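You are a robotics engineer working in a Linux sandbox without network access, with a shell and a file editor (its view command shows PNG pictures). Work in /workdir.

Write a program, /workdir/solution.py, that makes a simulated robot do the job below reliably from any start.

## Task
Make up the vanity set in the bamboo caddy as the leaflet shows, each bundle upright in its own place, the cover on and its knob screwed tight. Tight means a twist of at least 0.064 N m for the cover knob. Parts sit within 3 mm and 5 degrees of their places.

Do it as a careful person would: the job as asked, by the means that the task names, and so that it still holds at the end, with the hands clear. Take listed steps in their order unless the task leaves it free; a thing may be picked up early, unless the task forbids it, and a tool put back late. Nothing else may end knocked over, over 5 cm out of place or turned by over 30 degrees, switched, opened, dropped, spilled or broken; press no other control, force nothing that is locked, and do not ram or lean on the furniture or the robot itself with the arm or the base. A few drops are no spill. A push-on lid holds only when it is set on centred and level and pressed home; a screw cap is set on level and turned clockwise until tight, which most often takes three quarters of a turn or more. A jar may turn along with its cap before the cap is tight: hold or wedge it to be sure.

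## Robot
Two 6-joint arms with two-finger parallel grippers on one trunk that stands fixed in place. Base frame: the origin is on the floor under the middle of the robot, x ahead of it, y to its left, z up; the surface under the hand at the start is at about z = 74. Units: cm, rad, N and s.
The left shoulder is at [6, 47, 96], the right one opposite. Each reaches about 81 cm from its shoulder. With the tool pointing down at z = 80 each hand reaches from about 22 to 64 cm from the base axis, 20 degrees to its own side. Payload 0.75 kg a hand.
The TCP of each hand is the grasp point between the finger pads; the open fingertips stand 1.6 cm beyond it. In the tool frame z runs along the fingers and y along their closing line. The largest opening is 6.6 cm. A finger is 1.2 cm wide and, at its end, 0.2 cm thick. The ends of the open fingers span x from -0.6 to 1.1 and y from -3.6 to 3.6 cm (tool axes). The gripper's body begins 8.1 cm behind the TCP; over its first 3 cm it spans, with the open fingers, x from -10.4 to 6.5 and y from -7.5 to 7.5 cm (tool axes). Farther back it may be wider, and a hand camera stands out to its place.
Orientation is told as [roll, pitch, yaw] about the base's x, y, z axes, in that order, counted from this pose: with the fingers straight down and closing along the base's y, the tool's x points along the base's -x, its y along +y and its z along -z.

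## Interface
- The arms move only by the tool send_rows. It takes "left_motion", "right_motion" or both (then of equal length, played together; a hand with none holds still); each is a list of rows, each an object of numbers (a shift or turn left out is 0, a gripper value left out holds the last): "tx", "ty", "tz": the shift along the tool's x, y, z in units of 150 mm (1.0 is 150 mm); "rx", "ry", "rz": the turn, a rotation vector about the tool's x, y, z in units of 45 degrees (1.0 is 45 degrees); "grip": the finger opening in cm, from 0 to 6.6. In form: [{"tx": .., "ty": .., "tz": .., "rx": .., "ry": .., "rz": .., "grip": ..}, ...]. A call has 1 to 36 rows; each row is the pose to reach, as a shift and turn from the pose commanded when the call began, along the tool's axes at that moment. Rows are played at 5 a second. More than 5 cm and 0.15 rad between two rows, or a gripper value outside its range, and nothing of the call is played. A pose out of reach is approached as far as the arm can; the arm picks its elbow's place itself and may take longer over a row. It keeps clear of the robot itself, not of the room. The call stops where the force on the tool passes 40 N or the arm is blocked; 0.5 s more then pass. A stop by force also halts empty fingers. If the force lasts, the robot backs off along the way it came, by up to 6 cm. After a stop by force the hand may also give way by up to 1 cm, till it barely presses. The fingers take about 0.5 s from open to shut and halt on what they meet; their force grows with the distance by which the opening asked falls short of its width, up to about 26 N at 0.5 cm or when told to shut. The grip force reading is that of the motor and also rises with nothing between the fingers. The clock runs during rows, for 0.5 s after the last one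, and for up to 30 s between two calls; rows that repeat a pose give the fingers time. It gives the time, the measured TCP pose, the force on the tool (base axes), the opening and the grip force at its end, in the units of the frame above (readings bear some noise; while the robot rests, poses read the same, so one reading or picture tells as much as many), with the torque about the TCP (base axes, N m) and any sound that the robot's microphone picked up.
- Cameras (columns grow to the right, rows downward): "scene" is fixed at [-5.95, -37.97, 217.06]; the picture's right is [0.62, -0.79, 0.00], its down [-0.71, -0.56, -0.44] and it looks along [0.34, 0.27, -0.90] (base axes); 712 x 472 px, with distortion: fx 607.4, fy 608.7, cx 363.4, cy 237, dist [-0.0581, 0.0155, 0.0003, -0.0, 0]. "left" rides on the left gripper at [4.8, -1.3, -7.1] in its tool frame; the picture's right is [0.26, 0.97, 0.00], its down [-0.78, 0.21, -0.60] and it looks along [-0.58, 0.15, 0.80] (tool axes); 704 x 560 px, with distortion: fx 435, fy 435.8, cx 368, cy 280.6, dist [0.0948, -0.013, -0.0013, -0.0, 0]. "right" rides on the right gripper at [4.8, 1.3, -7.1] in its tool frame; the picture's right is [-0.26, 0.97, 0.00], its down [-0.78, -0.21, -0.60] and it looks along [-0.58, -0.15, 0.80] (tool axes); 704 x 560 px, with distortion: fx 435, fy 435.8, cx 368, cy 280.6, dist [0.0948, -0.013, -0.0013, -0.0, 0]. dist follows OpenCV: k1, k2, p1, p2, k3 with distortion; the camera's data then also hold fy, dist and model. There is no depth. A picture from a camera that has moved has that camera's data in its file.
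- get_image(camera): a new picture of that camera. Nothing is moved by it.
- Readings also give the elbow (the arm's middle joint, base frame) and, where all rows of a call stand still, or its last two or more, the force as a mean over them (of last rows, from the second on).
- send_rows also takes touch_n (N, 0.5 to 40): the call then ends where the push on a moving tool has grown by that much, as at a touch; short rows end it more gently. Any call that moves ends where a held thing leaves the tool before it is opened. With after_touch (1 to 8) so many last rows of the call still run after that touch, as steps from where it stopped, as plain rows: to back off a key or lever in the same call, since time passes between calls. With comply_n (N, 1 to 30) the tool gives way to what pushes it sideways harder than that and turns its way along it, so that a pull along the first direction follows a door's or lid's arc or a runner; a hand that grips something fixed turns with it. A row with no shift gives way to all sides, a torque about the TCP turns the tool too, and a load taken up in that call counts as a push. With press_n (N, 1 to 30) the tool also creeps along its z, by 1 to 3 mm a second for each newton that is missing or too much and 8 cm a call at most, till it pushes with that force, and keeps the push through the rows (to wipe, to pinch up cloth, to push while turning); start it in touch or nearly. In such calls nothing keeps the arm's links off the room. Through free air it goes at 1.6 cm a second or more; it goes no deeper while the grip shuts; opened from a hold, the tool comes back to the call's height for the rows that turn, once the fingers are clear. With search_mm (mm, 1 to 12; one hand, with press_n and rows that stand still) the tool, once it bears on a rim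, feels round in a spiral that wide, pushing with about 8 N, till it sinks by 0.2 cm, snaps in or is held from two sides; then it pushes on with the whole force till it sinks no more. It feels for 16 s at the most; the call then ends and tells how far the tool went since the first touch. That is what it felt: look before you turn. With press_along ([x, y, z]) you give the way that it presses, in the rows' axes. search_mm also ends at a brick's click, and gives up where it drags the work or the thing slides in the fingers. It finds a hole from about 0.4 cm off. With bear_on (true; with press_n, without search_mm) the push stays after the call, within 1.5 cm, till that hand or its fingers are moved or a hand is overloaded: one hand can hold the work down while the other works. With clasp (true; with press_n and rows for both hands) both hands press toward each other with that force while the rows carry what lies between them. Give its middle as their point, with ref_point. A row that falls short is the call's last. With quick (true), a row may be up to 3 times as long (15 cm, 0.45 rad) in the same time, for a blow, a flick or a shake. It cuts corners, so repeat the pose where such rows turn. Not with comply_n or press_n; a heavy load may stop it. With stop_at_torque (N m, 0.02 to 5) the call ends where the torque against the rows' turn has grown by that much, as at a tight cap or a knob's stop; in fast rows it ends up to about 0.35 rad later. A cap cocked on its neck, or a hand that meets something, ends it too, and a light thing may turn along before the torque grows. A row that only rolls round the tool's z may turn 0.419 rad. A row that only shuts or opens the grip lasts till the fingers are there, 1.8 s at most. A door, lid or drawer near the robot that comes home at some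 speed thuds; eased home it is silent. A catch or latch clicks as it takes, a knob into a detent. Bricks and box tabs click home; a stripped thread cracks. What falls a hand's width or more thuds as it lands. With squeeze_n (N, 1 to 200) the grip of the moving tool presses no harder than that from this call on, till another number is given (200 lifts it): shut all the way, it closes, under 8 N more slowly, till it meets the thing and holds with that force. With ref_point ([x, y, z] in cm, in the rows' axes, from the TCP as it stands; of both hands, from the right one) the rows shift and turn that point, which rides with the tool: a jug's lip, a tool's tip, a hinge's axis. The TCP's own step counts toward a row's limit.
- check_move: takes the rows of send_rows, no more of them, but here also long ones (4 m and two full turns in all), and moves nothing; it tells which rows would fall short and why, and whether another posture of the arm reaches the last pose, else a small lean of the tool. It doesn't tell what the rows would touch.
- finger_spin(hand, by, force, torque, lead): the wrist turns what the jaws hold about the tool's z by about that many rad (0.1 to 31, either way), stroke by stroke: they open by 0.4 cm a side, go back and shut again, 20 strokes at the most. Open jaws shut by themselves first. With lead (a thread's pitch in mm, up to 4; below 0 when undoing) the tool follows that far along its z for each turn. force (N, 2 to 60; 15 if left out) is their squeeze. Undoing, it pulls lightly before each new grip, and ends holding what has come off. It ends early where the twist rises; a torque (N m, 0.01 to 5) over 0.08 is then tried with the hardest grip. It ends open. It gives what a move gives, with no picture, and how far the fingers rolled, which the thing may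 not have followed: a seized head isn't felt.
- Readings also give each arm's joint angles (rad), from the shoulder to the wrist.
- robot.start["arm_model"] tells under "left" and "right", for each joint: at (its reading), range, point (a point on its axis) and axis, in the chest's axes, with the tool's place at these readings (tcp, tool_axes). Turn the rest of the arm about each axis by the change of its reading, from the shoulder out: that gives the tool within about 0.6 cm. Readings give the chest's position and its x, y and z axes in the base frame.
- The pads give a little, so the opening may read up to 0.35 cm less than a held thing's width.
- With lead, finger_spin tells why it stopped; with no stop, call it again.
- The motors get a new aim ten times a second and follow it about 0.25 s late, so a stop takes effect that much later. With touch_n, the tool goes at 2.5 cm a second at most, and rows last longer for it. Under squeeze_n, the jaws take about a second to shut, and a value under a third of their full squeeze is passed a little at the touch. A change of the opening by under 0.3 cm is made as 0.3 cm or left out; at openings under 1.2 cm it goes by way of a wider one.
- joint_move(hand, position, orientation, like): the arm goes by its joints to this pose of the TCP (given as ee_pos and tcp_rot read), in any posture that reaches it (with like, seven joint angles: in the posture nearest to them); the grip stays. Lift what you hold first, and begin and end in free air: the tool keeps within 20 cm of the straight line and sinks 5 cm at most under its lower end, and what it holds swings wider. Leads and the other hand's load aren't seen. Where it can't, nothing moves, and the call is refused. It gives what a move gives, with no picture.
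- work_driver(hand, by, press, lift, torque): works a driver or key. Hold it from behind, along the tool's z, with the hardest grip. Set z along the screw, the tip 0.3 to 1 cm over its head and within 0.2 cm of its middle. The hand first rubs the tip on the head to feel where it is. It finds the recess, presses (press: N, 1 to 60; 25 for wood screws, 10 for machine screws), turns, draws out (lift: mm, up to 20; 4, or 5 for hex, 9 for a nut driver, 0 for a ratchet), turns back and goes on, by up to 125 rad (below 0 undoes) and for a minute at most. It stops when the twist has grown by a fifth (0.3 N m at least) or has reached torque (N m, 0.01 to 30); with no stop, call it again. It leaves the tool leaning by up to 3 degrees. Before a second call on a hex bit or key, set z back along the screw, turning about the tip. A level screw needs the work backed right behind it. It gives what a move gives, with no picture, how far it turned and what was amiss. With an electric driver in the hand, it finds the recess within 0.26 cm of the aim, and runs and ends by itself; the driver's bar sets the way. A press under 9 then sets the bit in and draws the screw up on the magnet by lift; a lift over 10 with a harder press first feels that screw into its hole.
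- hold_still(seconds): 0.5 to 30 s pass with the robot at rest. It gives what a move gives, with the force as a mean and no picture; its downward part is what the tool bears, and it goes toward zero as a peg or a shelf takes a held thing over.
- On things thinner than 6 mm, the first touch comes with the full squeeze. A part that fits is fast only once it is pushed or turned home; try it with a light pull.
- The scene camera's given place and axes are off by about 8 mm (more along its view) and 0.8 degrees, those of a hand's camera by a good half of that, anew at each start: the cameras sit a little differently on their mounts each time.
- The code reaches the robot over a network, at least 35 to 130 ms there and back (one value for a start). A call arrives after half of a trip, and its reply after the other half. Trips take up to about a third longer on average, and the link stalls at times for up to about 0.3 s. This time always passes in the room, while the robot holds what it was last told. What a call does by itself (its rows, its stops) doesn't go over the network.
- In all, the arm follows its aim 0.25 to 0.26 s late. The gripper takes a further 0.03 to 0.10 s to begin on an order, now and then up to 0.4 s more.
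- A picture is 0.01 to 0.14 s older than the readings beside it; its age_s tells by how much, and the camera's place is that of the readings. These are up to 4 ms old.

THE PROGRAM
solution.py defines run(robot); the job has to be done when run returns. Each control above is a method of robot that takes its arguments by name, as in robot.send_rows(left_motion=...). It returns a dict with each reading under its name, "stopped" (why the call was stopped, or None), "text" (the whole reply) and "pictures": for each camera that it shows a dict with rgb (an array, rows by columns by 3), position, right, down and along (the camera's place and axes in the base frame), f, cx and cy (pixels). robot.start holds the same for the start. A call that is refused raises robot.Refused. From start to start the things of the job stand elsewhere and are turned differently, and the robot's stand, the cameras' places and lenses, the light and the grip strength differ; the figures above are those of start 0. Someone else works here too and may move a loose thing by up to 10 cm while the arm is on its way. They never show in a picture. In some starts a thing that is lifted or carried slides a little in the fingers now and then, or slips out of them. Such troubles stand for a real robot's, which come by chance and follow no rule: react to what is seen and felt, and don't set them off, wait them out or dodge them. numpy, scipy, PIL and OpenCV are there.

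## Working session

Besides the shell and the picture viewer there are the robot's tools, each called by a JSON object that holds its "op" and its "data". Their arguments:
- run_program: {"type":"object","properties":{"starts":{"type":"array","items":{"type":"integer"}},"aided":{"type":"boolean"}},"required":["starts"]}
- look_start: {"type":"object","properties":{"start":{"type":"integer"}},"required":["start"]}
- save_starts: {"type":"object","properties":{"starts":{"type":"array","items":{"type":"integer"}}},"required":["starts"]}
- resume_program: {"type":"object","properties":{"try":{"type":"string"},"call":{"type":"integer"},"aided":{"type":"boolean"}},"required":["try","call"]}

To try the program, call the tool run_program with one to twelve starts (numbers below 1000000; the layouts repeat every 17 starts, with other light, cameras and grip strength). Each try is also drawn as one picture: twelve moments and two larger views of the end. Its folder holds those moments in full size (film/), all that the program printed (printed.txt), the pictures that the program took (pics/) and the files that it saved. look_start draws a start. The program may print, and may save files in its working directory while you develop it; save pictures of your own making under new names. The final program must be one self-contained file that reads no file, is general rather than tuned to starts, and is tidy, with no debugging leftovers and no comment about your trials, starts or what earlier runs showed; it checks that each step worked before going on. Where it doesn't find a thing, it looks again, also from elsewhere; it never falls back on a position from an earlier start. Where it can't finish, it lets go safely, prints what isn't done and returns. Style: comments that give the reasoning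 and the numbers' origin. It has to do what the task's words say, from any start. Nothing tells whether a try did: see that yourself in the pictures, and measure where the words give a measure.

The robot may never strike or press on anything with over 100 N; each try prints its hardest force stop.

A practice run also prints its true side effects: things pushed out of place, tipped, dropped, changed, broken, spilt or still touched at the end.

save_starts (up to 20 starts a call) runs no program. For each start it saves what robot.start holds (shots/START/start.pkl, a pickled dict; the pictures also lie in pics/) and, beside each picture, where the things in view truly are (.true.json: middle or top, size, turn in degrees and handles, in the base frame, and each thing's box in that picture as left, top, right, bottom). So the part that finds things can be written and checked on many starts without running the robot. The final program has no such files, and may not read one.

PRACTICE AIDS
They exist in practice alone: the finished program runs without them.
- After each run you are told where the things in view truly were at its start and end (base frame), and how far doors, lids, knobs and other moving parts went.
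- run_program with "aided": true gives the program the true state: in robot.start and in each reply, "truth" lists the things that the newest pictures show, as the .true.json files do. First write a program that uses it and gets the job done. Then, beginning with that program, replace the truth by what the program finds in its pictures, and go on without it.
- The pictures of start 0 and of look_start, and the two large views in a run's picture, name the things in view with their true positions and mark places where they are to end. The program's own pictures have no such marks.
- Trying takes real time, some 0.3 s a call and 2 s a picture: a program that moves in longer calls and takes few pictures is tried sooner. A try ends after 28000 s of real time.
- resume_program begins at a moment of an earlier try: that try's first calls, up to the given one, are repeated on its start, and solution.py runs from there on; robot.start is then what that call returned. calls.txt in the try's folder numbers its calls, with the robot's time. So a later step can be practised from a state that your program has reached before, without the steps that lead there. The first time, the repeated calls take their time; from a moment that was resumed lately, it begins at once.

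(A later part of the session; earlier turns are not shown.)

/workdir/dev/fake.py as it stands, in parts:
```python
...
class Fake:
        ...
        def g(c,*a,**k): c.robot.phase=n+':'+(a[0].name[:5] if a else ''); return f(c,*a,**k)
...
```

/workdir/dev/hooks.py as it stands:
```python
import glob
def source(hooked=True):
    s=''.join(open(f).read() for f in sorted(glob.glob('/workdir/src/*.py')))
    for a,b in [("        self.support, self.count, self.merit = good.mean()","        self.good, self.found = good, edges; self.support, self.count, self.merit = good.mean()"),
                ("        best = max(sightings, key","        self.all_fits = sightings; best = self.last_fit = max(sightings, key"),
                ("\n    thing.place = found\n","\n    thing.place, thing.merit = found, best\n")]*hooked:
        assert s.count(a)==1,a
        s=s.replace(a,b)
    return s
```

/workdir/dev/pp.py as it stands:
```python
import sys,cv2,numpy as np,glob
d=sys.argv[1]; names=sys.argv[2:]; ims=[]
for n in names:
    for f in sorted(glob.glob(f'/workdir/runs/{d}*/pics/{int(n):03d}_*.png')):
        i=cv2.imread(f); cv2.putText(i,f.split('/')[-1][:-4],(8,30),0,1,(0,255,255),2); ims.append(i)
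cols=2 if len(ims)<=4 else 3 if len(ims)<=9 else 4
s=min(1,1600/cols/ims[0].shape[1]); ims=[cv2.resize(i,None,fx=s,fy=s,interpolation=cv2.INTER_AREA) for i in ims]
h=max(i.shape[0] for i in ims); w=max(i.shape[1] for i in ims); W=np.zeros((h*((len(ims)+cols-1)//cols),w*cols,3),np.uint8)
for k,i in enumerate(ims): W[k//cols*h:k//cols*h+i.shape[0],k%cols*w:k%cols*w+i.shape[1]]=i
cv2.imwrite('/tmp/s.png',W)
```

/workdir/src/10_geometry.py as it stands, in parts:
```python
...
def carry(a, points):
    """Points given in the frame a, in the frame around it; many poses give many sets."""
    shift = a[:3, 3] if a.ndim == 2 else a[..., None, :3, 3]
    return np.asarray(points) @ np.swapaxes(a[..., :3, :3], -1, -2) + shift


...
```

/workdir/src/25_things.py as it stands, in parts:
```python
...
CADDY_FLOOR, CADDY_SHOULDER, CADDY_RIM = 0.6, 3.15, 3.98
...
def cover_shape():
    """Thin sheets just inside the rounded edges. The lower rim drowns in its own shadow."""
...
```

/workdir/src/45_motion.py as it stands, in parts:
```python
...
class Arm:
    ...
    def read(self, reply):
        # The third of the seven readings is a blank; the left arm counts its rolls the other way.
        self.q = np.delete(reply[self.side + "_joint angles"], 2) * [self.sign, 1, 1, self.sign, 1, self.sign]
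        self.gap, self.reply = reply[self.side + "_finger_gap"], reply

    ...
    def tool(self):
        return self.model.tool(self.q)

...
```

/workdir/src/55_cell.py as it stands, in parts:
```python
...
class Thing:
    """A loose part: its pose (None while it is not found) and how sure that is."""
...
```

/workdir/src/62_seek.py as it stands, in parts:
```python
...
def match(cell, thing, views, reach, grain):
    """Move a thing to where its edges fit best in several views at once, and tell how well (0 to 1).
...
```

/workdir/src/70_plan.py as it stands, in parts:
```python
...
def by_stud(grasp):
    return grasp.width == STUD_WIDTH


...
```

View /tmp/s.png

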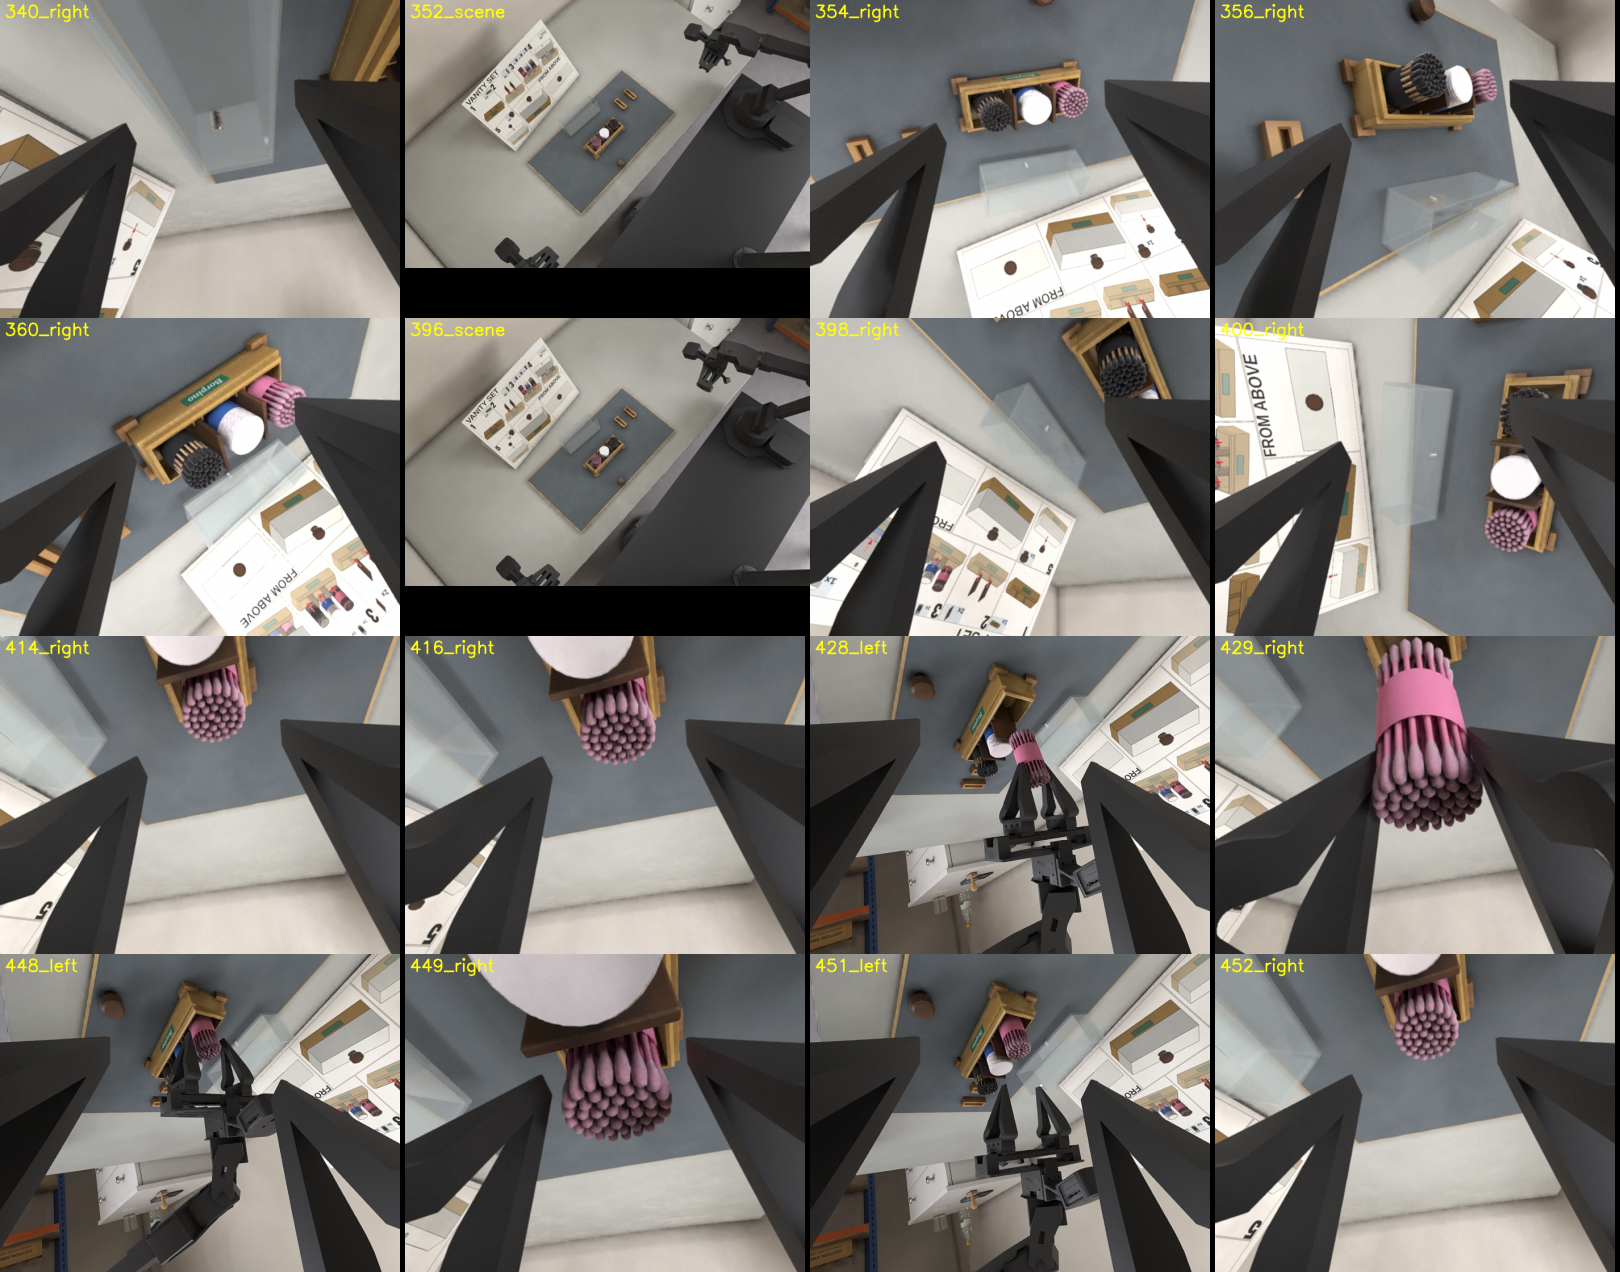

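```bash
cd /workdir && python3 dev/pp.py 045_start170004 494 507 515 522 525 528 539 555 557 567 585 594 604 615 620 628 ; cp /tmp/s.png /tmp/s1.png; python3 dev/pp.py 045_start170004 630 641 644 646 659 661 670 672 684 699 710 721
```

```text
(no output)
```

View /tmp/s1.png

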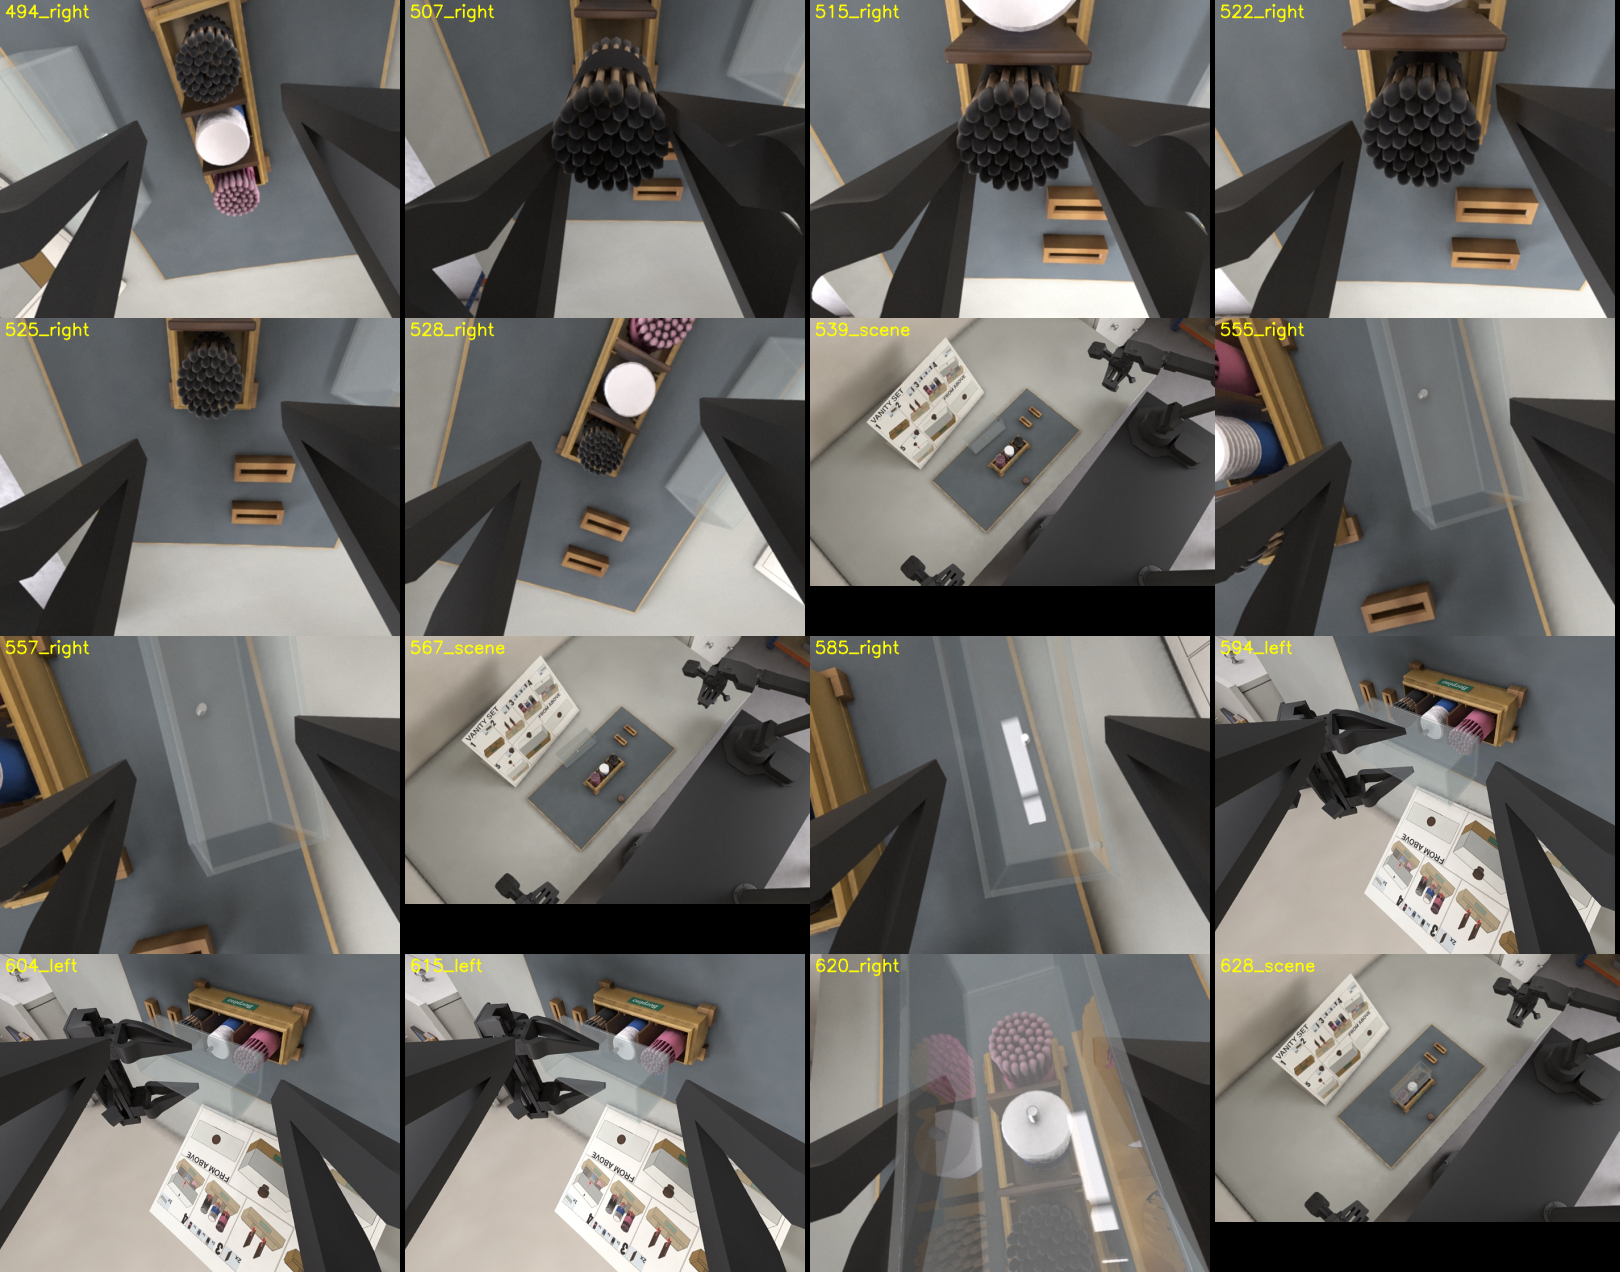

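View /tmp/s.png

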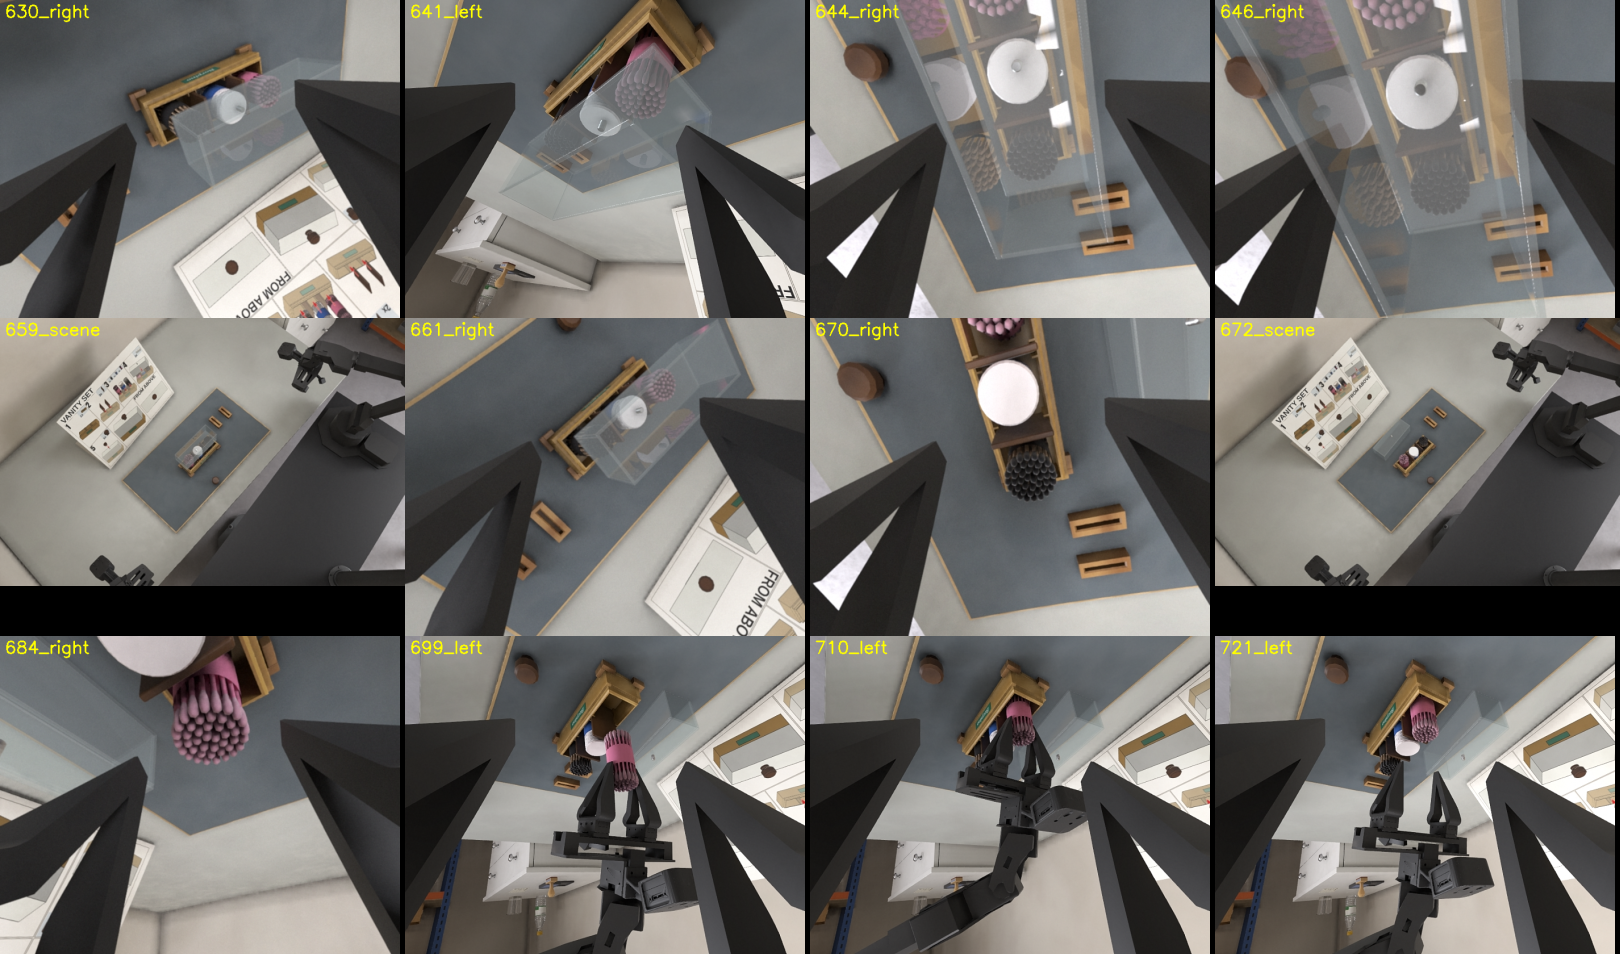

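```bash
cd /workdir && python3 - <<'E'
import glob,re
n=0
for d in sorted(glob.glob('runs/*/log.txt')):
    L=open(d).read().splitlines()
    for i,l in enumerate(L):
        if l.startswith('!!') and ('left the tool' in l or 'slipped' in l):
            tk=[j for j in range(i) if L[j].startswith('== take')]
            pl=[L[j] for j in range(tk[-1]) if L[j].startswith('  ->')][-1] if tk else ''
            st=[L[j] for j in range(i) if L[j].startswith('==')][-1]
            lo=[L[j+1] for j in range(i,len(L)-1) if L[j].startswith('== locate')][:1]
            mv=[x for x in L[:i] if x.startswith('     #')][-1]
            print(d[5:-8],len(tk),L[tk[-1]][8:] if tk else '',pl[:34],'|',st[3:14],'|',l[3:22],re.findall(r'gap.*?\]',mv),'|',lo)
E
grep -l "left the tool" runs/*/printed.txt | wc -l; grep -c "== take cover" runs/0[34]*/log.txt | awk -F: '$2>0{n++; s+=$2} END{print n,s}'; python3 - <<'E'
import glob
r='045_start170003'
print([p.split('/')[-1][:5] for p in sorted(glob.glob(f'/workdir/runs/{r}/pics/*scene.png'))])
E
```

```text
024_start4 1 left divider #35 t64   -> right 0.6 w4.3 10d 10d goal | insert_divi | the right arm was s ['gap 3.09 [-0.27  2.14  7.51]'] | []
030_start46 7 cover #263 t505   -> right 7.6 w0.58 50u 50u stop  | set_down co | stopped in row 13 ( ['gap 0.00 [ 3.97 -3.65 13.92]'] | ['  -> 0.55 [2.88 6.59 2.9 ] tilt(0.0,0.0) yaw 0.2']
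032_start46 5 pad stack #245 t464   -> left 8.6 w3.7 52u 52u stop [- | set_down pa | stopped in row 29 ( ['gap 2.24 [-11.94  -9.98   6.29]'] | ['  -> 0.60 [-11.99  -9.66   3.45] tilt(-0.0,-0.0) yaw 54.8']
032_start53 8 knob #363 t611   -> right 0.6 w2.75 20d 20d goal | best_stroke | stopped in row 12 ( ['gap 0.00 [-0.78  0.29 12.55]'] | []
043_start76 7 cover #254 t492   -> right 3.0 w5.8 18d 20d stop [ | set_down co | stopped in row 33 ( ['gap 1.95 [ 5.7  -9.93  6.13]'] | ['  -> 0.61 [ 5.31 -8.97  2.9 ] tilt(0.0,0.0) yaw -2.8']
044_start101 7 cover #355 t609   -> right 6.9 w0.58 35d 35d stop  | set_down co | stopped in row 8 (r ['gap 0.00 [-4.26 11.52  5.77]'] | ['  -> 0.53 [-1.45 12.52  2.9 ] tilt(0.0,-0.0) yaw 0.3']
044_start82 4 cover #152 t312   -> left 2.4 w5.8 10u 10u stop [- | set_down co | stopped in row 13 ( ['gap 1.07 [-2.42 12.03 13.91]'] | ['  -> 0.51 [-1.62 12.39  2.9 ] tilt(0.0,0.0) yaw -26.7']
11
26 48
['000_s', '004_s', '005_s', '247_s']
```

```bash
cd /workdir && ls runs/045_start170003/pics | grep png | awk -F_ '$1>222 && $1<256' | tr '\n' ' '; python3 dev/pp.py 045_start170003 $(ls runs/045_start170003/pics | grep png | awk -F_ '$1>228 && $1<253 {print $1}' | tail -6); python3 - <<'E'
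import glob,re,collections
# slides in the hand seen by watch: large corrections
C=collections.Counter(); 
for d in sorted(glob.glob('/workdir/runs/0[34]*/log.txt')):
    L=open(d).read().splitlines(); out=[]; st=''
    for l in L:
        if l.startswith('=='): st=l.split()[1]
        if st=='take' and l.startswith('=='): C[l.split()[2]]+=1
        m=re.match(r'v\d+ #\d+ (.{4,5}) ok.* d([\d.]+)/(\d+)',l)
        if m and st in('insert_divider','insert_bundle','seat_cover','start_knob','set_down') and (float(m[2])>.5 or int(m[3])>8): out.append(f'{m[1]} {m[2]}/{m[3]}')
    if out: print(d[14:-8],out)
print(C)
E
```

```text
228_right.png 229_left.png 231_right.png 232_left.png 236_left.png 238_left.png 247_scene.png 249_left.png 251_left.png 253_left.png 255_left.png 030_start42 ['knob 0.59/7']
032_start46 ['left  1.17/18']
043_start72 ['pink  0.94/3']
043_start76 ['cover 2.39/1']
043_start80 ['left  0.52/18']
043_start91 ['pad s 0.74/1']
044_start71 ['cover 0.67/1', 'knob 0.58/1']
044_start77 ['left  0.46/12']
044_start83 ['left  0.49/9', 'pad s 0.62/1']
044_start86 ['black 0.54/0']
Counter({'cover': 48, 'pad': 44, 'pink': 31, 'left': 28, 'black': 28, 'right': 27, 'knob': 27})
```

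View /tmp/s.png

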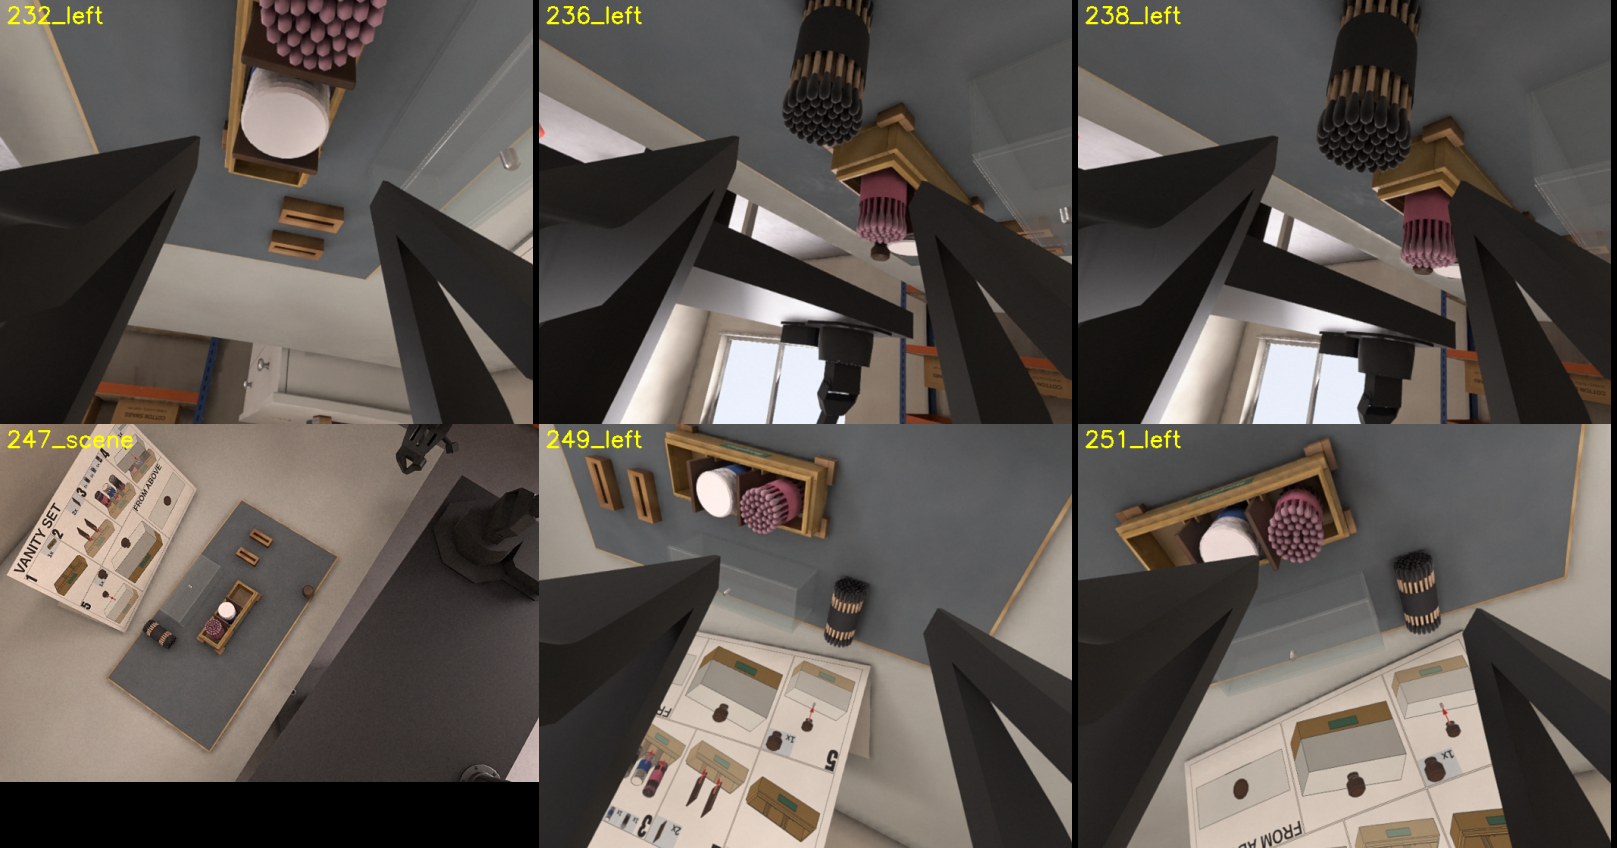

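```bash
cd /workdir && awk '/== take cover/{c++} c>=1 && c<=3' runs/043_start76/log.txt | grep -v -E "^WALK" | cut -c1-210 | sed -n '1,16p;30,75p'; echo; awk '/== take cover/{c++} c==1' runs/044_start82/log.txt | cut -c1-210 | sed -n '6,16p'
```

```text
== take cover #254 t492
     #255 r n13 q2 1.05 lag[ 4 -4  7 11  2 -9] F[-5. -4. -1.] M0.03 gap 6.59 [28.03  9.45 10.57] 
v046 #256 cover ok0 B1.0 T126/0.80 S0.74 d0.04/0 [27.89 11.89  2.64] tilt(4.7,1.8) yaw 83.8 | true [27.79 11.86  2.7 ] tilt 8 yaw 264
     #257 r n7 q2 1.00 lag[ 5  2 -6  9 10 -9] F[-4. -3.  1.] M0.04 gap 6.59 [27.92 10.67  7.85] 
v047 #258 cover ok0 B1.0 T126/0.75 S0.65 d0.03/0 [27.88 11.91  2.66] tilt(4.7,1.7) yaw 83.8 | true [27.79 11.86  2.7 ] tilt 8 yaw 264
     #259 r n5 q2 1.00 lag[ 3 -1 -8 13  8 -9] F[-2. -1.  1.] M0.0 gap 6.59 [28.11 10.76  6.41] 
     #260 r n3 q2 1.00 lag[ 3 26 -3 15 10 -9] F[ 1.  1. -2.] M0.05 gap 6.59 [28.14 10.66  6.33] 
     #261 r n3 q2 1.00 lag[ 3 26 -5 10  2 -8] F[ 6.  5. -1.] M0.04 gap 6.59 [28.09 10.93  6.51] 
     #262 r n3 q2 1.00 lag[ 3 27 -6 10 14  3] F[-2. -0. -1.] M-0.01 gap 6.59 [28.23 10.7   6.49] 
     #263 r n3 q2 0.99 lag[ 3 28 -8 10 13 -3] F[ 1.  2. -1.] M-0.03 gap 6.59 [28.12 10.9   6.63] 
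     #264 r n9 q2 0.93 lag[  4   1  -2  12  17 -11] F[-6. -4.  0.] M0.01 gap 6.59 [27.89 11.95  3.65] 
     #265 r n3 q2 0.92 lag[  4   4  -9  12  17 -11] F[-5. -5.  1.] M0.07 gap 5.77 [27.82 12.08  3.7 ] 
     #266 r n2 q2 0.92 lag[  4   4  -9  12  17 -11] F[-6. -3.  1.] M0.05 gap 5.77 [27.82 12.08  3.7 ] 
     #267 r n9 q2 0.89 lag[ 2 37  1 12 11  1] F[ 1.  1. -3.] M-0.05 gap 5.77 [27.83 11.91  5.14] tilt(4.7,2.3) yaw 83.5 
== plan cover #267 t512
  -> right 2.5 w5.8 17d 20d stop [  6.  -10.    2.9] tilt(0.0,0.0) yaw 0.0
     #279 l n14 q2 1.63 lag[ 0 25 -6 13  4  3] F[-0. -5. -2.] M0.04 gap 6.58 [  3.19 -19.57  15.07] 
== locate cover #280 t547
  -> 0.61 [ 5.31 -8.97  2.9 ] tilt(0.0,0.0) yaw -2.8
== advance  #280 t547
== inspect  #280 t547
     #281 l n10 q2 1.45 lag[-9  4 -4 11  2  4] F[-2.  6.  1.] M0.01 gap 6.58 [ 0.35 -8.9  13.21] 
     #283 l n29 q2 2.10 lag[-21   5  -9   0  -5   6] F[ 3. -0.  1.] M-0.03 gap 6.58 [-32.77 -14.46  27.3 ] 
     #284 r n20 q2 1.07 lag[ -4 -10   8  -2  -1   6] F[-4. -5. -0.] M0.01 gap 6.57 [ 9.94 -2.94 15.01] 
v048 #285 pink  ok0 B0.8 T138/0.83 B0.8 T128/0.61 d0.02/0 [-5.07  0.03  4.39] tilt(-0.2,0.5) yaw 0.1 | true [-5.02  0.03  4.3 ] tilt 180 yaw 214
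v049 #285 pad s ok0 B0.8 T127/0.92 B0.8 T79/0.95 d0.01/0 [-0.02 -0.    3.95] tilt(0.2,-0.7) yaw 0.3 | true [-0.  0.  4.] tilt 0 yaw 214
v050 #285 black ok0 B0.8 T106/0.72 B0.8 T150/0.65 d0.03/0 [ 4.95 -0.05  4.3 ] tilt(0.2,0.3) yaw -0.2 | true [ 4.93 -0.01  4.3 ] tilt 0 yaw 202
== advance  #285 t563
== plan cover #285 t563
  -> left 0.3 w5.8 0u 0d goal
== take cover #285 t563
     #286 r n20 q2 2.11 lag[-21  -4  13  24 -16 -33] F[3. 1. 0.] M0.09 gap 6.57 [ 51.77 -23.69  26.89] 
     #287 l n20 q2 1.15 lag[ -3   6 -15  14  14  -2] F[-4.  5. -0.] M0.06 gap 6.58 [ 5.41 -8.83 11.4 ] 
v051 #288 cover ok0 B0.8 T116/0.91 S0.52 d0.05/0 [ 5.34 -8.93  2.9 ] tilt(0.0,0.0) yaw -3.1 | true [ 5.4  -8.91  2.9 ] tilt 0 yaw -3
     #289 l n8 q2 1.19 lag[ -1   2 -25  15  13  -4] F[ 1. -0.  1.] M0.04 gap 6.58 [ 5.31 -8.78  8.4 ] 
v052 #290 cover ok0 B0.9 T116/0.88 S0.60 d0.02/0 [ 5.33 -8.92  2.91] tilt(0.1,-0.0) yaw -3.0 | true [ 5.4  -8.91  2.9 ] tilt 0 yaw -3
     #291 l n6 q2 1.19 lag[ -1   6 -31  15  16   5] F[ 1. -1.  2.] M-0.01 gap 6.58 [ 5.39 -8.75  7.15] 
     #292 l n3 q2 1.20 lag[ -3  33 -23  15   9   0] F[ 4. -4. -1.] M-0.06 gap 6.58 [ 5.35 -8.9   6.9 ] 
     #293 l n3 q2 1.20 lag[ -3  32 -22  15   7  -9] F[ 3. -5. -2.] M0.02 gap 6.58 [ 5.35 -8.9   6.94] 
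     #294 l n9 q2 1.22 lag[ -3   3 -25  16  13  -6] F[-1.  1.  1.] M0.06 gap 6.58 [ 5.37 -8.88  3.89] 
     #295 l n3 q2 1.22 lag[ -3   4 -25  16  15  -6] F[-1.  1.  2.] M0.02 gap 5.75 [ 5.32 -8.91  3.84] 
     #296 l n2 q2 1.22 lag[ -3   4 -25  16  15  -6] F[-0.  2.  2.] M0.05 gap 5.75 [ 5.32 -8.91  3.84] 
     #297 l n7 q2 1.19 lag[ -5  39 -13  16  14  -6] F[-0.  0. -3.] M0.0 gap 5.75 [ 5.22 -9.05  5.54] tilt(0.9,0.4) yaw -3.1 
== plan cover #297 t587
  -> left 0.0 w5.8 1u 0u goal
== put cover #297 t587
== seat_cover cover #297 t587
     #298 l n14 q2 1.03 lag[-12   8 -17  11  20  -3] F[-6.  4. -1.] M0.02 gap 5.75 [-0.1   0.07 12.48] tilt(0.2,0.2) yaw 0.2 
     #299 r n17 q2 1.64 lag[ -5 -22  27  -1 -10   6] F[-2. -3. -1.] M-0.04 gap 6.57 [ 14.14 -14.26  25.4 ] 
v053 #301 cover MISS2 B0.8 T112/0.51 B0.7 T143/0.25 S0.17 S0.24 d0.57/10 [-0.11  0.08 12.48] tilt(0.2,0.2) yaw 0.2 | true [-0.09  0.11 10.2 ] tilt 0 yaw 0
v054 #303 cover ok2 B0.8 T118/0.90 B0.7 T179/0.74 S0.25 S0.56 d2.39/1 [ 0.    0.04 10.09] tilt(-0.2,0.1) yaw 0.4 | true [-0.09  0.11 10.2 ] tilt 0 yaw 0
     #304 l n6 q2 0.99 lag[ -3  40 -18   4  16  -3] F[ 0.  0. -4.] M-0.01 gap 5.75 [ 0.02 -0.09 11.51] tilt(0.3,0.4) yaw 0.0 
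     #305 l n10 q2 1.07 lag[ -5  12 -25   8  10  -1] F[ 2. -2. -0.] M-0.01 gap 5.75 [ 0.04 -0.07  7.47] tilt(0.3,0.1) yaw -0.3 
v055 #307 cover ok0 B0.7 T155/0.43 B0.7 T107/0.87 S0.75 S0.37 d0.10/1 [-0.01  0.    7.51] tilt(0.2,-0.8) yaw -0.5 | true [-0.1   0.01  7.5 ] tilt 0 yaw 0
     #308 l n7 q2 1.07 lag[-15   6 -24  12  15  -1] F[-0.  2.  0.] M0.0 gap 5.75 [-0.06 -0.03  6.37] tilt(0.2,0.1) yaw -0.0 
     #309 l n4 q2 1.07 lag[-15   6 -30  12  15  -1] F[1. 0. 2.] M0.06 gap 5.75 [0.05 0.07 6.1 ] tilt(0.1,-0.1) yaw -0.0 
v056 #311 cover ok0 B0.7 T165/0.56 B0.6 T106/0.95 S0.45 S0.43 d0.02/0 [0.06 0.08 6.09] tilt(-0.2,-0.3) yaw -0.3 | true [0.01 0.1  6.2 ] tilt 1 yaw 0
     #312 l n1 q2 1.06 lag[-13  11 -22  10  17  -1] F[-5.  4. -0.] M0.03 gap 5.75 [-0.05 -0.02  6.08] tilt(0.2,0.0) yaw -0.3 
     #313 l n3 q2 1.06 lag[-13  11 -22  10  20  -1] F[-4.  4.  0.] M0.02 gap 6.59 [-0.08 -0.04  9.43] 
     #314 l n13 q2 0.88 lag[-13  39 -22  10  18  -1] F[ 1.  0. -3.] M0.0 gap 6.59 [ 0.1   0.13 17.  ] 
== seen_at_rest cover #314 t610
v057 #316 cover ok1 B0.8 T204/0.69 B0.6 T115/0.95 S0.48 S0.49 d0.06/1 [-0.03 -0.05  6.01] tilt(-0.1,-0.6) yaw -0.1 | true [-0.11 -0.09  6.1 ] tilt 0 yaw 0

v023 #158 cover ok0 B0.9 T115/0.99 S0.85 d0.04/0 [-0.2  10.51  2.58] tilt(1.1,0.1) yaw -0.5 | true [ 0.05 10.51  2.9 ] tilt 0 yaw 0
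     #159 l n6 q2 1.01 lag[ 4 -1  2  0  2  1] F[-4.  3.  0.] M-0.04 gap 6.58 [-0.67 10.52  6.73] 
     #160 l n9 q2 1.00 lag[ 6 -2 -3  2  7 -7] F[-3.  3.  1.] M0.0 gap 6.58 [-0.19 10.6   3.64] 
     #161 l n3 q2 1.00 lag[ 6 -2 -3  0  7 -7] F[-2.  4.  1.] M0.04 gap 5.76 [-0.17 10.57  3.64] 
     #162 l n2 q2 1.00 lag[ 6 -2 -3  0  7 -7] F[-3.  2.  2.] M0.09 gap 5.76 [-0.17 10.57  3.64] 
     #163 l n9 q2 0.98 lag[ 4 29  1  1  1  7] F[ 0. -1. -3.] M-0.02 gap 5.79 [-0.22 10.41  5.08] tilt(1.3,0.4) yaw -0.7 
== plan cover #163 t349
  -> left 2.2 w5.8 9u 10u stop [-18.   11.    2.9] tilt(0.0,0.0) yaw 0.0
== put cover #163 t349
== set_down cover #163 t349
     #164 l n52 q2 1.06 lag[0 0 0 0 0 0] F[ 3. -2.  0.] M-0.02 gap 1.07 [-2.42 12.03 13.91] tilt(-2.0,-12.1) yaw -33.5 stopped in row 13 (left hand): the held thing left the tool; the commanded pose is now the 
```

```bash
cd /workdir && export OMP_NUM_THREADS=1 OPENBLAS_NUM_THREADS=1 && cat dev/fake.py; ls runs/0[34]*/seek*.pk | wc -l; ls dev | tr '\n' ' '; PYTHONPATH=dev python3 - <<'E'
from hooks import source
exec(source(True))
t=Thing("cover", "cover", cover_shape(), (8.1, 2.9, 2.9), 0, CADDY_SHOULDER)
print([(round(float(carry(g.tool,g.pad)[2]),1),round(float(np.degrees(np.arccos(-g.tool[2,2])))),int(np.sign(g.tool[1,1]))) for g in t.grasps if not by_stud(g)])
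E
grep -h -A1 "== plan cover" runs/04[34]*/log.txt | grep -- '->' | awk '{print $2,$4,$5,$6,$7}' | sort | uniq -c | sort -k3,3 -k1,1nr | awk '{printf "%s; ",$0}' | tr -s ' '
```

```text
"""Kinematic dry run with true vision: python3 dev/fake.py MODE seeds...   MODE: 0 plain, m moved, s slip"""
import sys,time,types,traceback; sys.path.insert(0,'/workdir/dev')
import cmp
from cmp import *
G=cmp.G
class Fake:
    class Refused(Exception): pass
    def __init__(s,c,mode,rng):
        s.c=c; s.rng=rng; s.start=c.robot.start; s.T={t:t.place for t in c.things}; s.held={}; s.gap={a:6.6 for a in c.arms}; s.q={a:a.q for a in c.arms}
        s.n=0; s.time=0; s.turn=0; s.notes=[]; s.mode=mode; s.victim=c.things[rng.integers(2*(mode=='m'),7)]; s.count=rng.integers(3,45); s.hits={}
    def scatter(s,t,xy,r,rests):
        c=s.c; B=Blocks(FIXED_BLOCKS+[(s.T[u],u.half,u.is_round) for u in c.things if u is not t]+[(c.leaflet@pose((0,0,-3)),LEAFLET_HALF+(.5,1,3.3),False)])
        for i in range(2000):
            row=np.r_[xy+unit(s.rng.normal(size=2))*s.rng.uniform(r/2,r+i*.02),s.rng.uniform(0,6.3)]; P=level_poses(row,level_at(row))@rests[s.rng.integers(len(rests))]; K=carry(P,t.skin())
            if np.ptp(level_at(K))==0 and level_at(row)<=0 and B.distance(K+(0,0,.3)*(K[:,2:]<-.6)).min()>.15: s.T[t]=P; s.notes.append(f'{t.name[:5]}->{P[:3,3].round(1)} z{P[2,2]:.0f}'); return
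    def send_rows(s,stop_at_torque=None,touch_n=None,squeeze_n=None,**kw):
        c=s.c; (k,rows),=kw.items(); a=c.arms[k[0]=='r']; P0=chain(a.command)[-1]; s.n+=1; s.time+=.6; stopped=None; prev=np.zeros(6)
        assert 1<=len(rows)<=36
        for r in rows:
            tw=np.array([r[k] for k in('tx','ty','tz','rx','ry','rz')])*np.repeat([15,np.pi/4],3); d=twist_between(nudge(P0,prev),nudge(P0,tw)); prev=tw
            assert length(d[:3])<5 and length(d[3:])<.15
            old=a.model.tool(s.q[a]); q=angles_for(nudge(P0,tw)); assert np.abs(q-s.q[a]).max()<.6,(q,s.q[a]); s.q[a]=q; tool=a.model.tool(q); s.time+=.2
            if 'grip' in r:
                if r['grip']>0: 
                    s.gap[a]=r['grip']
                    if s.held.pop(a,[0])[0] is c.knob and s.turn<1e-6 and on_stud(c.knob,s.T[c.knob]): s.T[c.knob]=raised(c.knob.goal,.6)
                elif a not in s.held:
                    s.gap[a]=0.0
                    for t in c.things[::-1]:
                        p=carry(inverse(s.T[t])@tool,TIP)
                        if t is c.cover and length(p-STUD.middle)<.7: s.gap[a]=.5
                        elif (np.abs(p)<t.half+(.7,0,0)).all(): s.gap[a]=round(2*t.half[1]-.05,2)
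                        else: continue
                        s.held[a]=t,inverse(tool)@s.T[t]; break
            t=None
            if a in s.held:
                t,H=s.held[a]
                if t is c.knob and not t.holder:
                    s.turn-=turn_of(tool[:3,:3]@old[:3,:3].T)[2]/2/np.pi; s.T[t]=raised(t.goal,max(0,.6-.1*s.turn))
                    if s.mode=='j' and s.turn>(2,5.7)[s.count%2]: s.mode=''; b=c.bundles[s.count%3]; s.T[b]=shifted(b.goal,np.array([.2,.3,0])); s.notes.append('jolt%.1f'%s.turn)
                    if s.turn>6 and stop_at_torque: stopped='torque'; break
                else:
                    if t is c.cover and s.turn>1: s.T[c.knob]=tool@H@inverse(s.T[t])@s.T[c.knob]
                    s.T[t]=tool@H
                if s.mode=='s' and t is s.victim:
                    s.count-=1
                    if s.count==-6: s.held.pop(a); s.gap[a]=0.0; s.scatter(t,s.T[t][:2,3],3,rests_of(t))
            if s.mode=='m' and length(tool[:3,3]-s.T[s.victim][:3,3])<16 and s.victim is [t for t in c.things if not in_place(c,t)][0]:
                s.mode=''; P=s.T[s.victim]; s.scatter(s.victim,P[:2,3],10,[min(rests_of(s.victim),key=lambda R:abs(R[2,2]-P[2,2]))])
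            C,R=arm_balls(a,q,s.gap[a]); pts=[(C,R,.3),(carry(tool,finger_points(round(s.gap[a],1))),0,-.05)]+([(carry(s.T[t],t.skin()),0,-.45)] if t and not in_caddy(s.T[t]) and min(length(s.T[t][:2,3]-h) for h in np.array(HOLDERS))>.5 else [])
            B=Blocks(FIXED_BLOCKS+[MAT_BLOCK,(c.leaflet,LEAFLET_HALF,False)]+[(s.T[u],u.half-.1,u.is_round) for u in c.things if u is not t and (u.bearer or u) is not t])
            for i,(p,rad,lim) in enumerate(pts):
                d=B.distance(p,rad).min()
                if d<lim: key=('bulk','finger','load')[i]+'@'+s.phase; s.hits[key]=round(min(float(d),s.hits.get(key,9)),1)
        q=s.q[a]*[a.sign,1,1,a.sign,1,a.sign]
        return {a.side+'_joint angles':np.insert(q,2,0),a.side+'_finger_gap':s.gap[a],'stopped':stopped,'text':''}
def nearest(c,t):
    F=c.robot; P=t.now() if t.now() is not None else t.last; T=F.T[t]
    if P is None: return T
    if t.is_round:
        if T[:3,2]@P[:3,2]<0 and t.kind!='knob': T=T@hinge(Y,np.pi)
        return pose(T[:3,3],swing(P[:3,2],T[:3,2])@P[:3,:3]) if T[:3,2]@P[:3,2]>-.9 else T
    return min(T@relabels_of(t),key=lambda Q:length(twist_between(P,Q)[3:]))
def fit(c,t,views,spread,*a):
    T=nearest(c,t); d=twist_between(t.now(),T)
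    if length(d[:3])>1 or length(d[3:])>.3: return False
    if t.holder: t.held=inverse(t.holder.tool)@T
    else: t.place=T
    return types.SimpleNamespace(agreed=True)
def loc(c,t,*a): t.place=c.robot.T[t]; return True
route0=Cell.route
def route(c,a,q):
    p=route0(c,a,q)
    if p is not None and a.load and by_stud(a.load.grasp): c.robot.notes.append("glide%.1f"%((a.model.tool(p)@a.load.held)[:,2,3].max()-2.9))
    return p
Cell.route=route
G['Fit']=lambda *a:types.SimpleNamespace(sight=lambda:[np.eye(4)]); Cell.look=lambda c,a:types.SimpleNamespace(arm=a,q=a.q,picture=None,camera=None,hands=[]); Cell.fit=fit; G['locate']=loc; G['survey']=None; Arm.STIFFNESS=Arm.STIFFNESS*1e6
def over(c):
    for a in c.arms: c.park(a)
    return types.SimpleNamespace(arm=None)
G['overview']=over; Friction.lag=lambda s,q,d:0*q; Friction.learn=lambda *a:None
for n in ('take','put','recover','seek','screw_knob'):
    def wrap(f,n):
        def g(c,*a,**k): c.robot.phase=n+':'+(a[0].name[:5] if a else ''); return f(c,*a,**k)
        return g
    G[n]=wrap(G[n],n)
for seed in map(int,sys.argv[2:]):
    G['Cell']=Cell; c=found(seed%17); t0=time.time()
    for a in c.arms: a.command=a.q.copy()
    F=c.robot=Fake(c,sys.argv[1],np.random.default_rng(seed))
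    for a in c.arms: a.robot=F
    G['Cell']=lambda r:c; said=[]; G['print']=lambda *a:said.append(str(a[0]))
    try: run(F)
    except Exception: said.append(''.join(traceback.format_exc().splitlines(True)[-7:]))
    import itertools
    print(seed,*F.notes,'|','; '.join(k.replace('The vanity set is made up.','OK')+(f' x{n}' if (n:=len(list(g)))>1 else '') for k,g in itertools.groupby(said))[:900],F.hits or '',f'[{F.time:.0f}s {time.time()-t0:.0f}s]',flush=True)
49
aid.py armdata.pkl b.py bak base0.py board.pkl build.py cmp.py e1.py e10.py e11.py e2.py e3.py e4.py e5.py e6.py e7.py e8.py e9.py ed.py f2.sh fake.py fin.py fingers.pkl fingers2.pkl fit_arm.py fit_board.py fit_fingers.py fit_things.py force.py geo0.py hooks.py k8.py kin0.py lagfit.py lg.sh lib.py lint.py models.py mont.py plan_test.py pp.py rel.py rp.py sh.py show_board.py sup.py tight.py tl.sh trace.py walk.py  7 right w0.58 35d 35d stop; 2 left w0.58 20d 20d stop; 2 left w0.58 50u 50u stop; 2 right w0.58 49u 50u stop; 2 right w0.58 50u 50u stop; 1 left w0.58 21d 20d stop; 1 left w0.58 22d 20d stop; 1 right w0.58 34d 35d stop; 7 right w5.8 30u 30u goal; 3 left w5.8 10u 10u stop; 3 left w5.8 45u 45u goal; 3 left w5.8 9u 10u goal; 3 right w5.8 29u 30u goal; 2 left w5.8 0d 0d goal; 2 left w5.8 19u 20u stop; 2 left w5.8 29u 30u goal; 2 left w5.8 30u 30u goal; 1 left w5.8 0u 0d goal; 1 left w5.8 10d 10d goal; 1 left w5.8 10u 10u goal; 1 left w5.8 19d 20d goal; 1 left w5.8 19u 20u goal; 1 left w5.8 1u 0u goal; 1 left w5.8 20d 20d goal; 1 left w5.8 20u 20u goal; 1 left w5.8 29d 30d goal; 1 left w5.8 30d 30d goal; 1 left w5.8 37u 38u goal; 1 left w5.8 38u 38u goal; 1 left w5.8 44u 45u goal; 1 left w5.8 9d 10d goal; 1 left w5.8 9u 10u stop; 1 right w5.8 17d 20d stop; 1 right w5.8 18d 20d stop; 1 right w5.8 19d 20d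 goal; 1 right w5.8 20d 20d goal; 1 right w5.8 37u 38u goal; 1 right w5.8 38u 38u goal; Traceback (most recent call last):
  File "<stdin>", line 2, in <module>
  File "<string>", line 16, in <module>
ModuleNotFoundError: No module named 'cv2'
```

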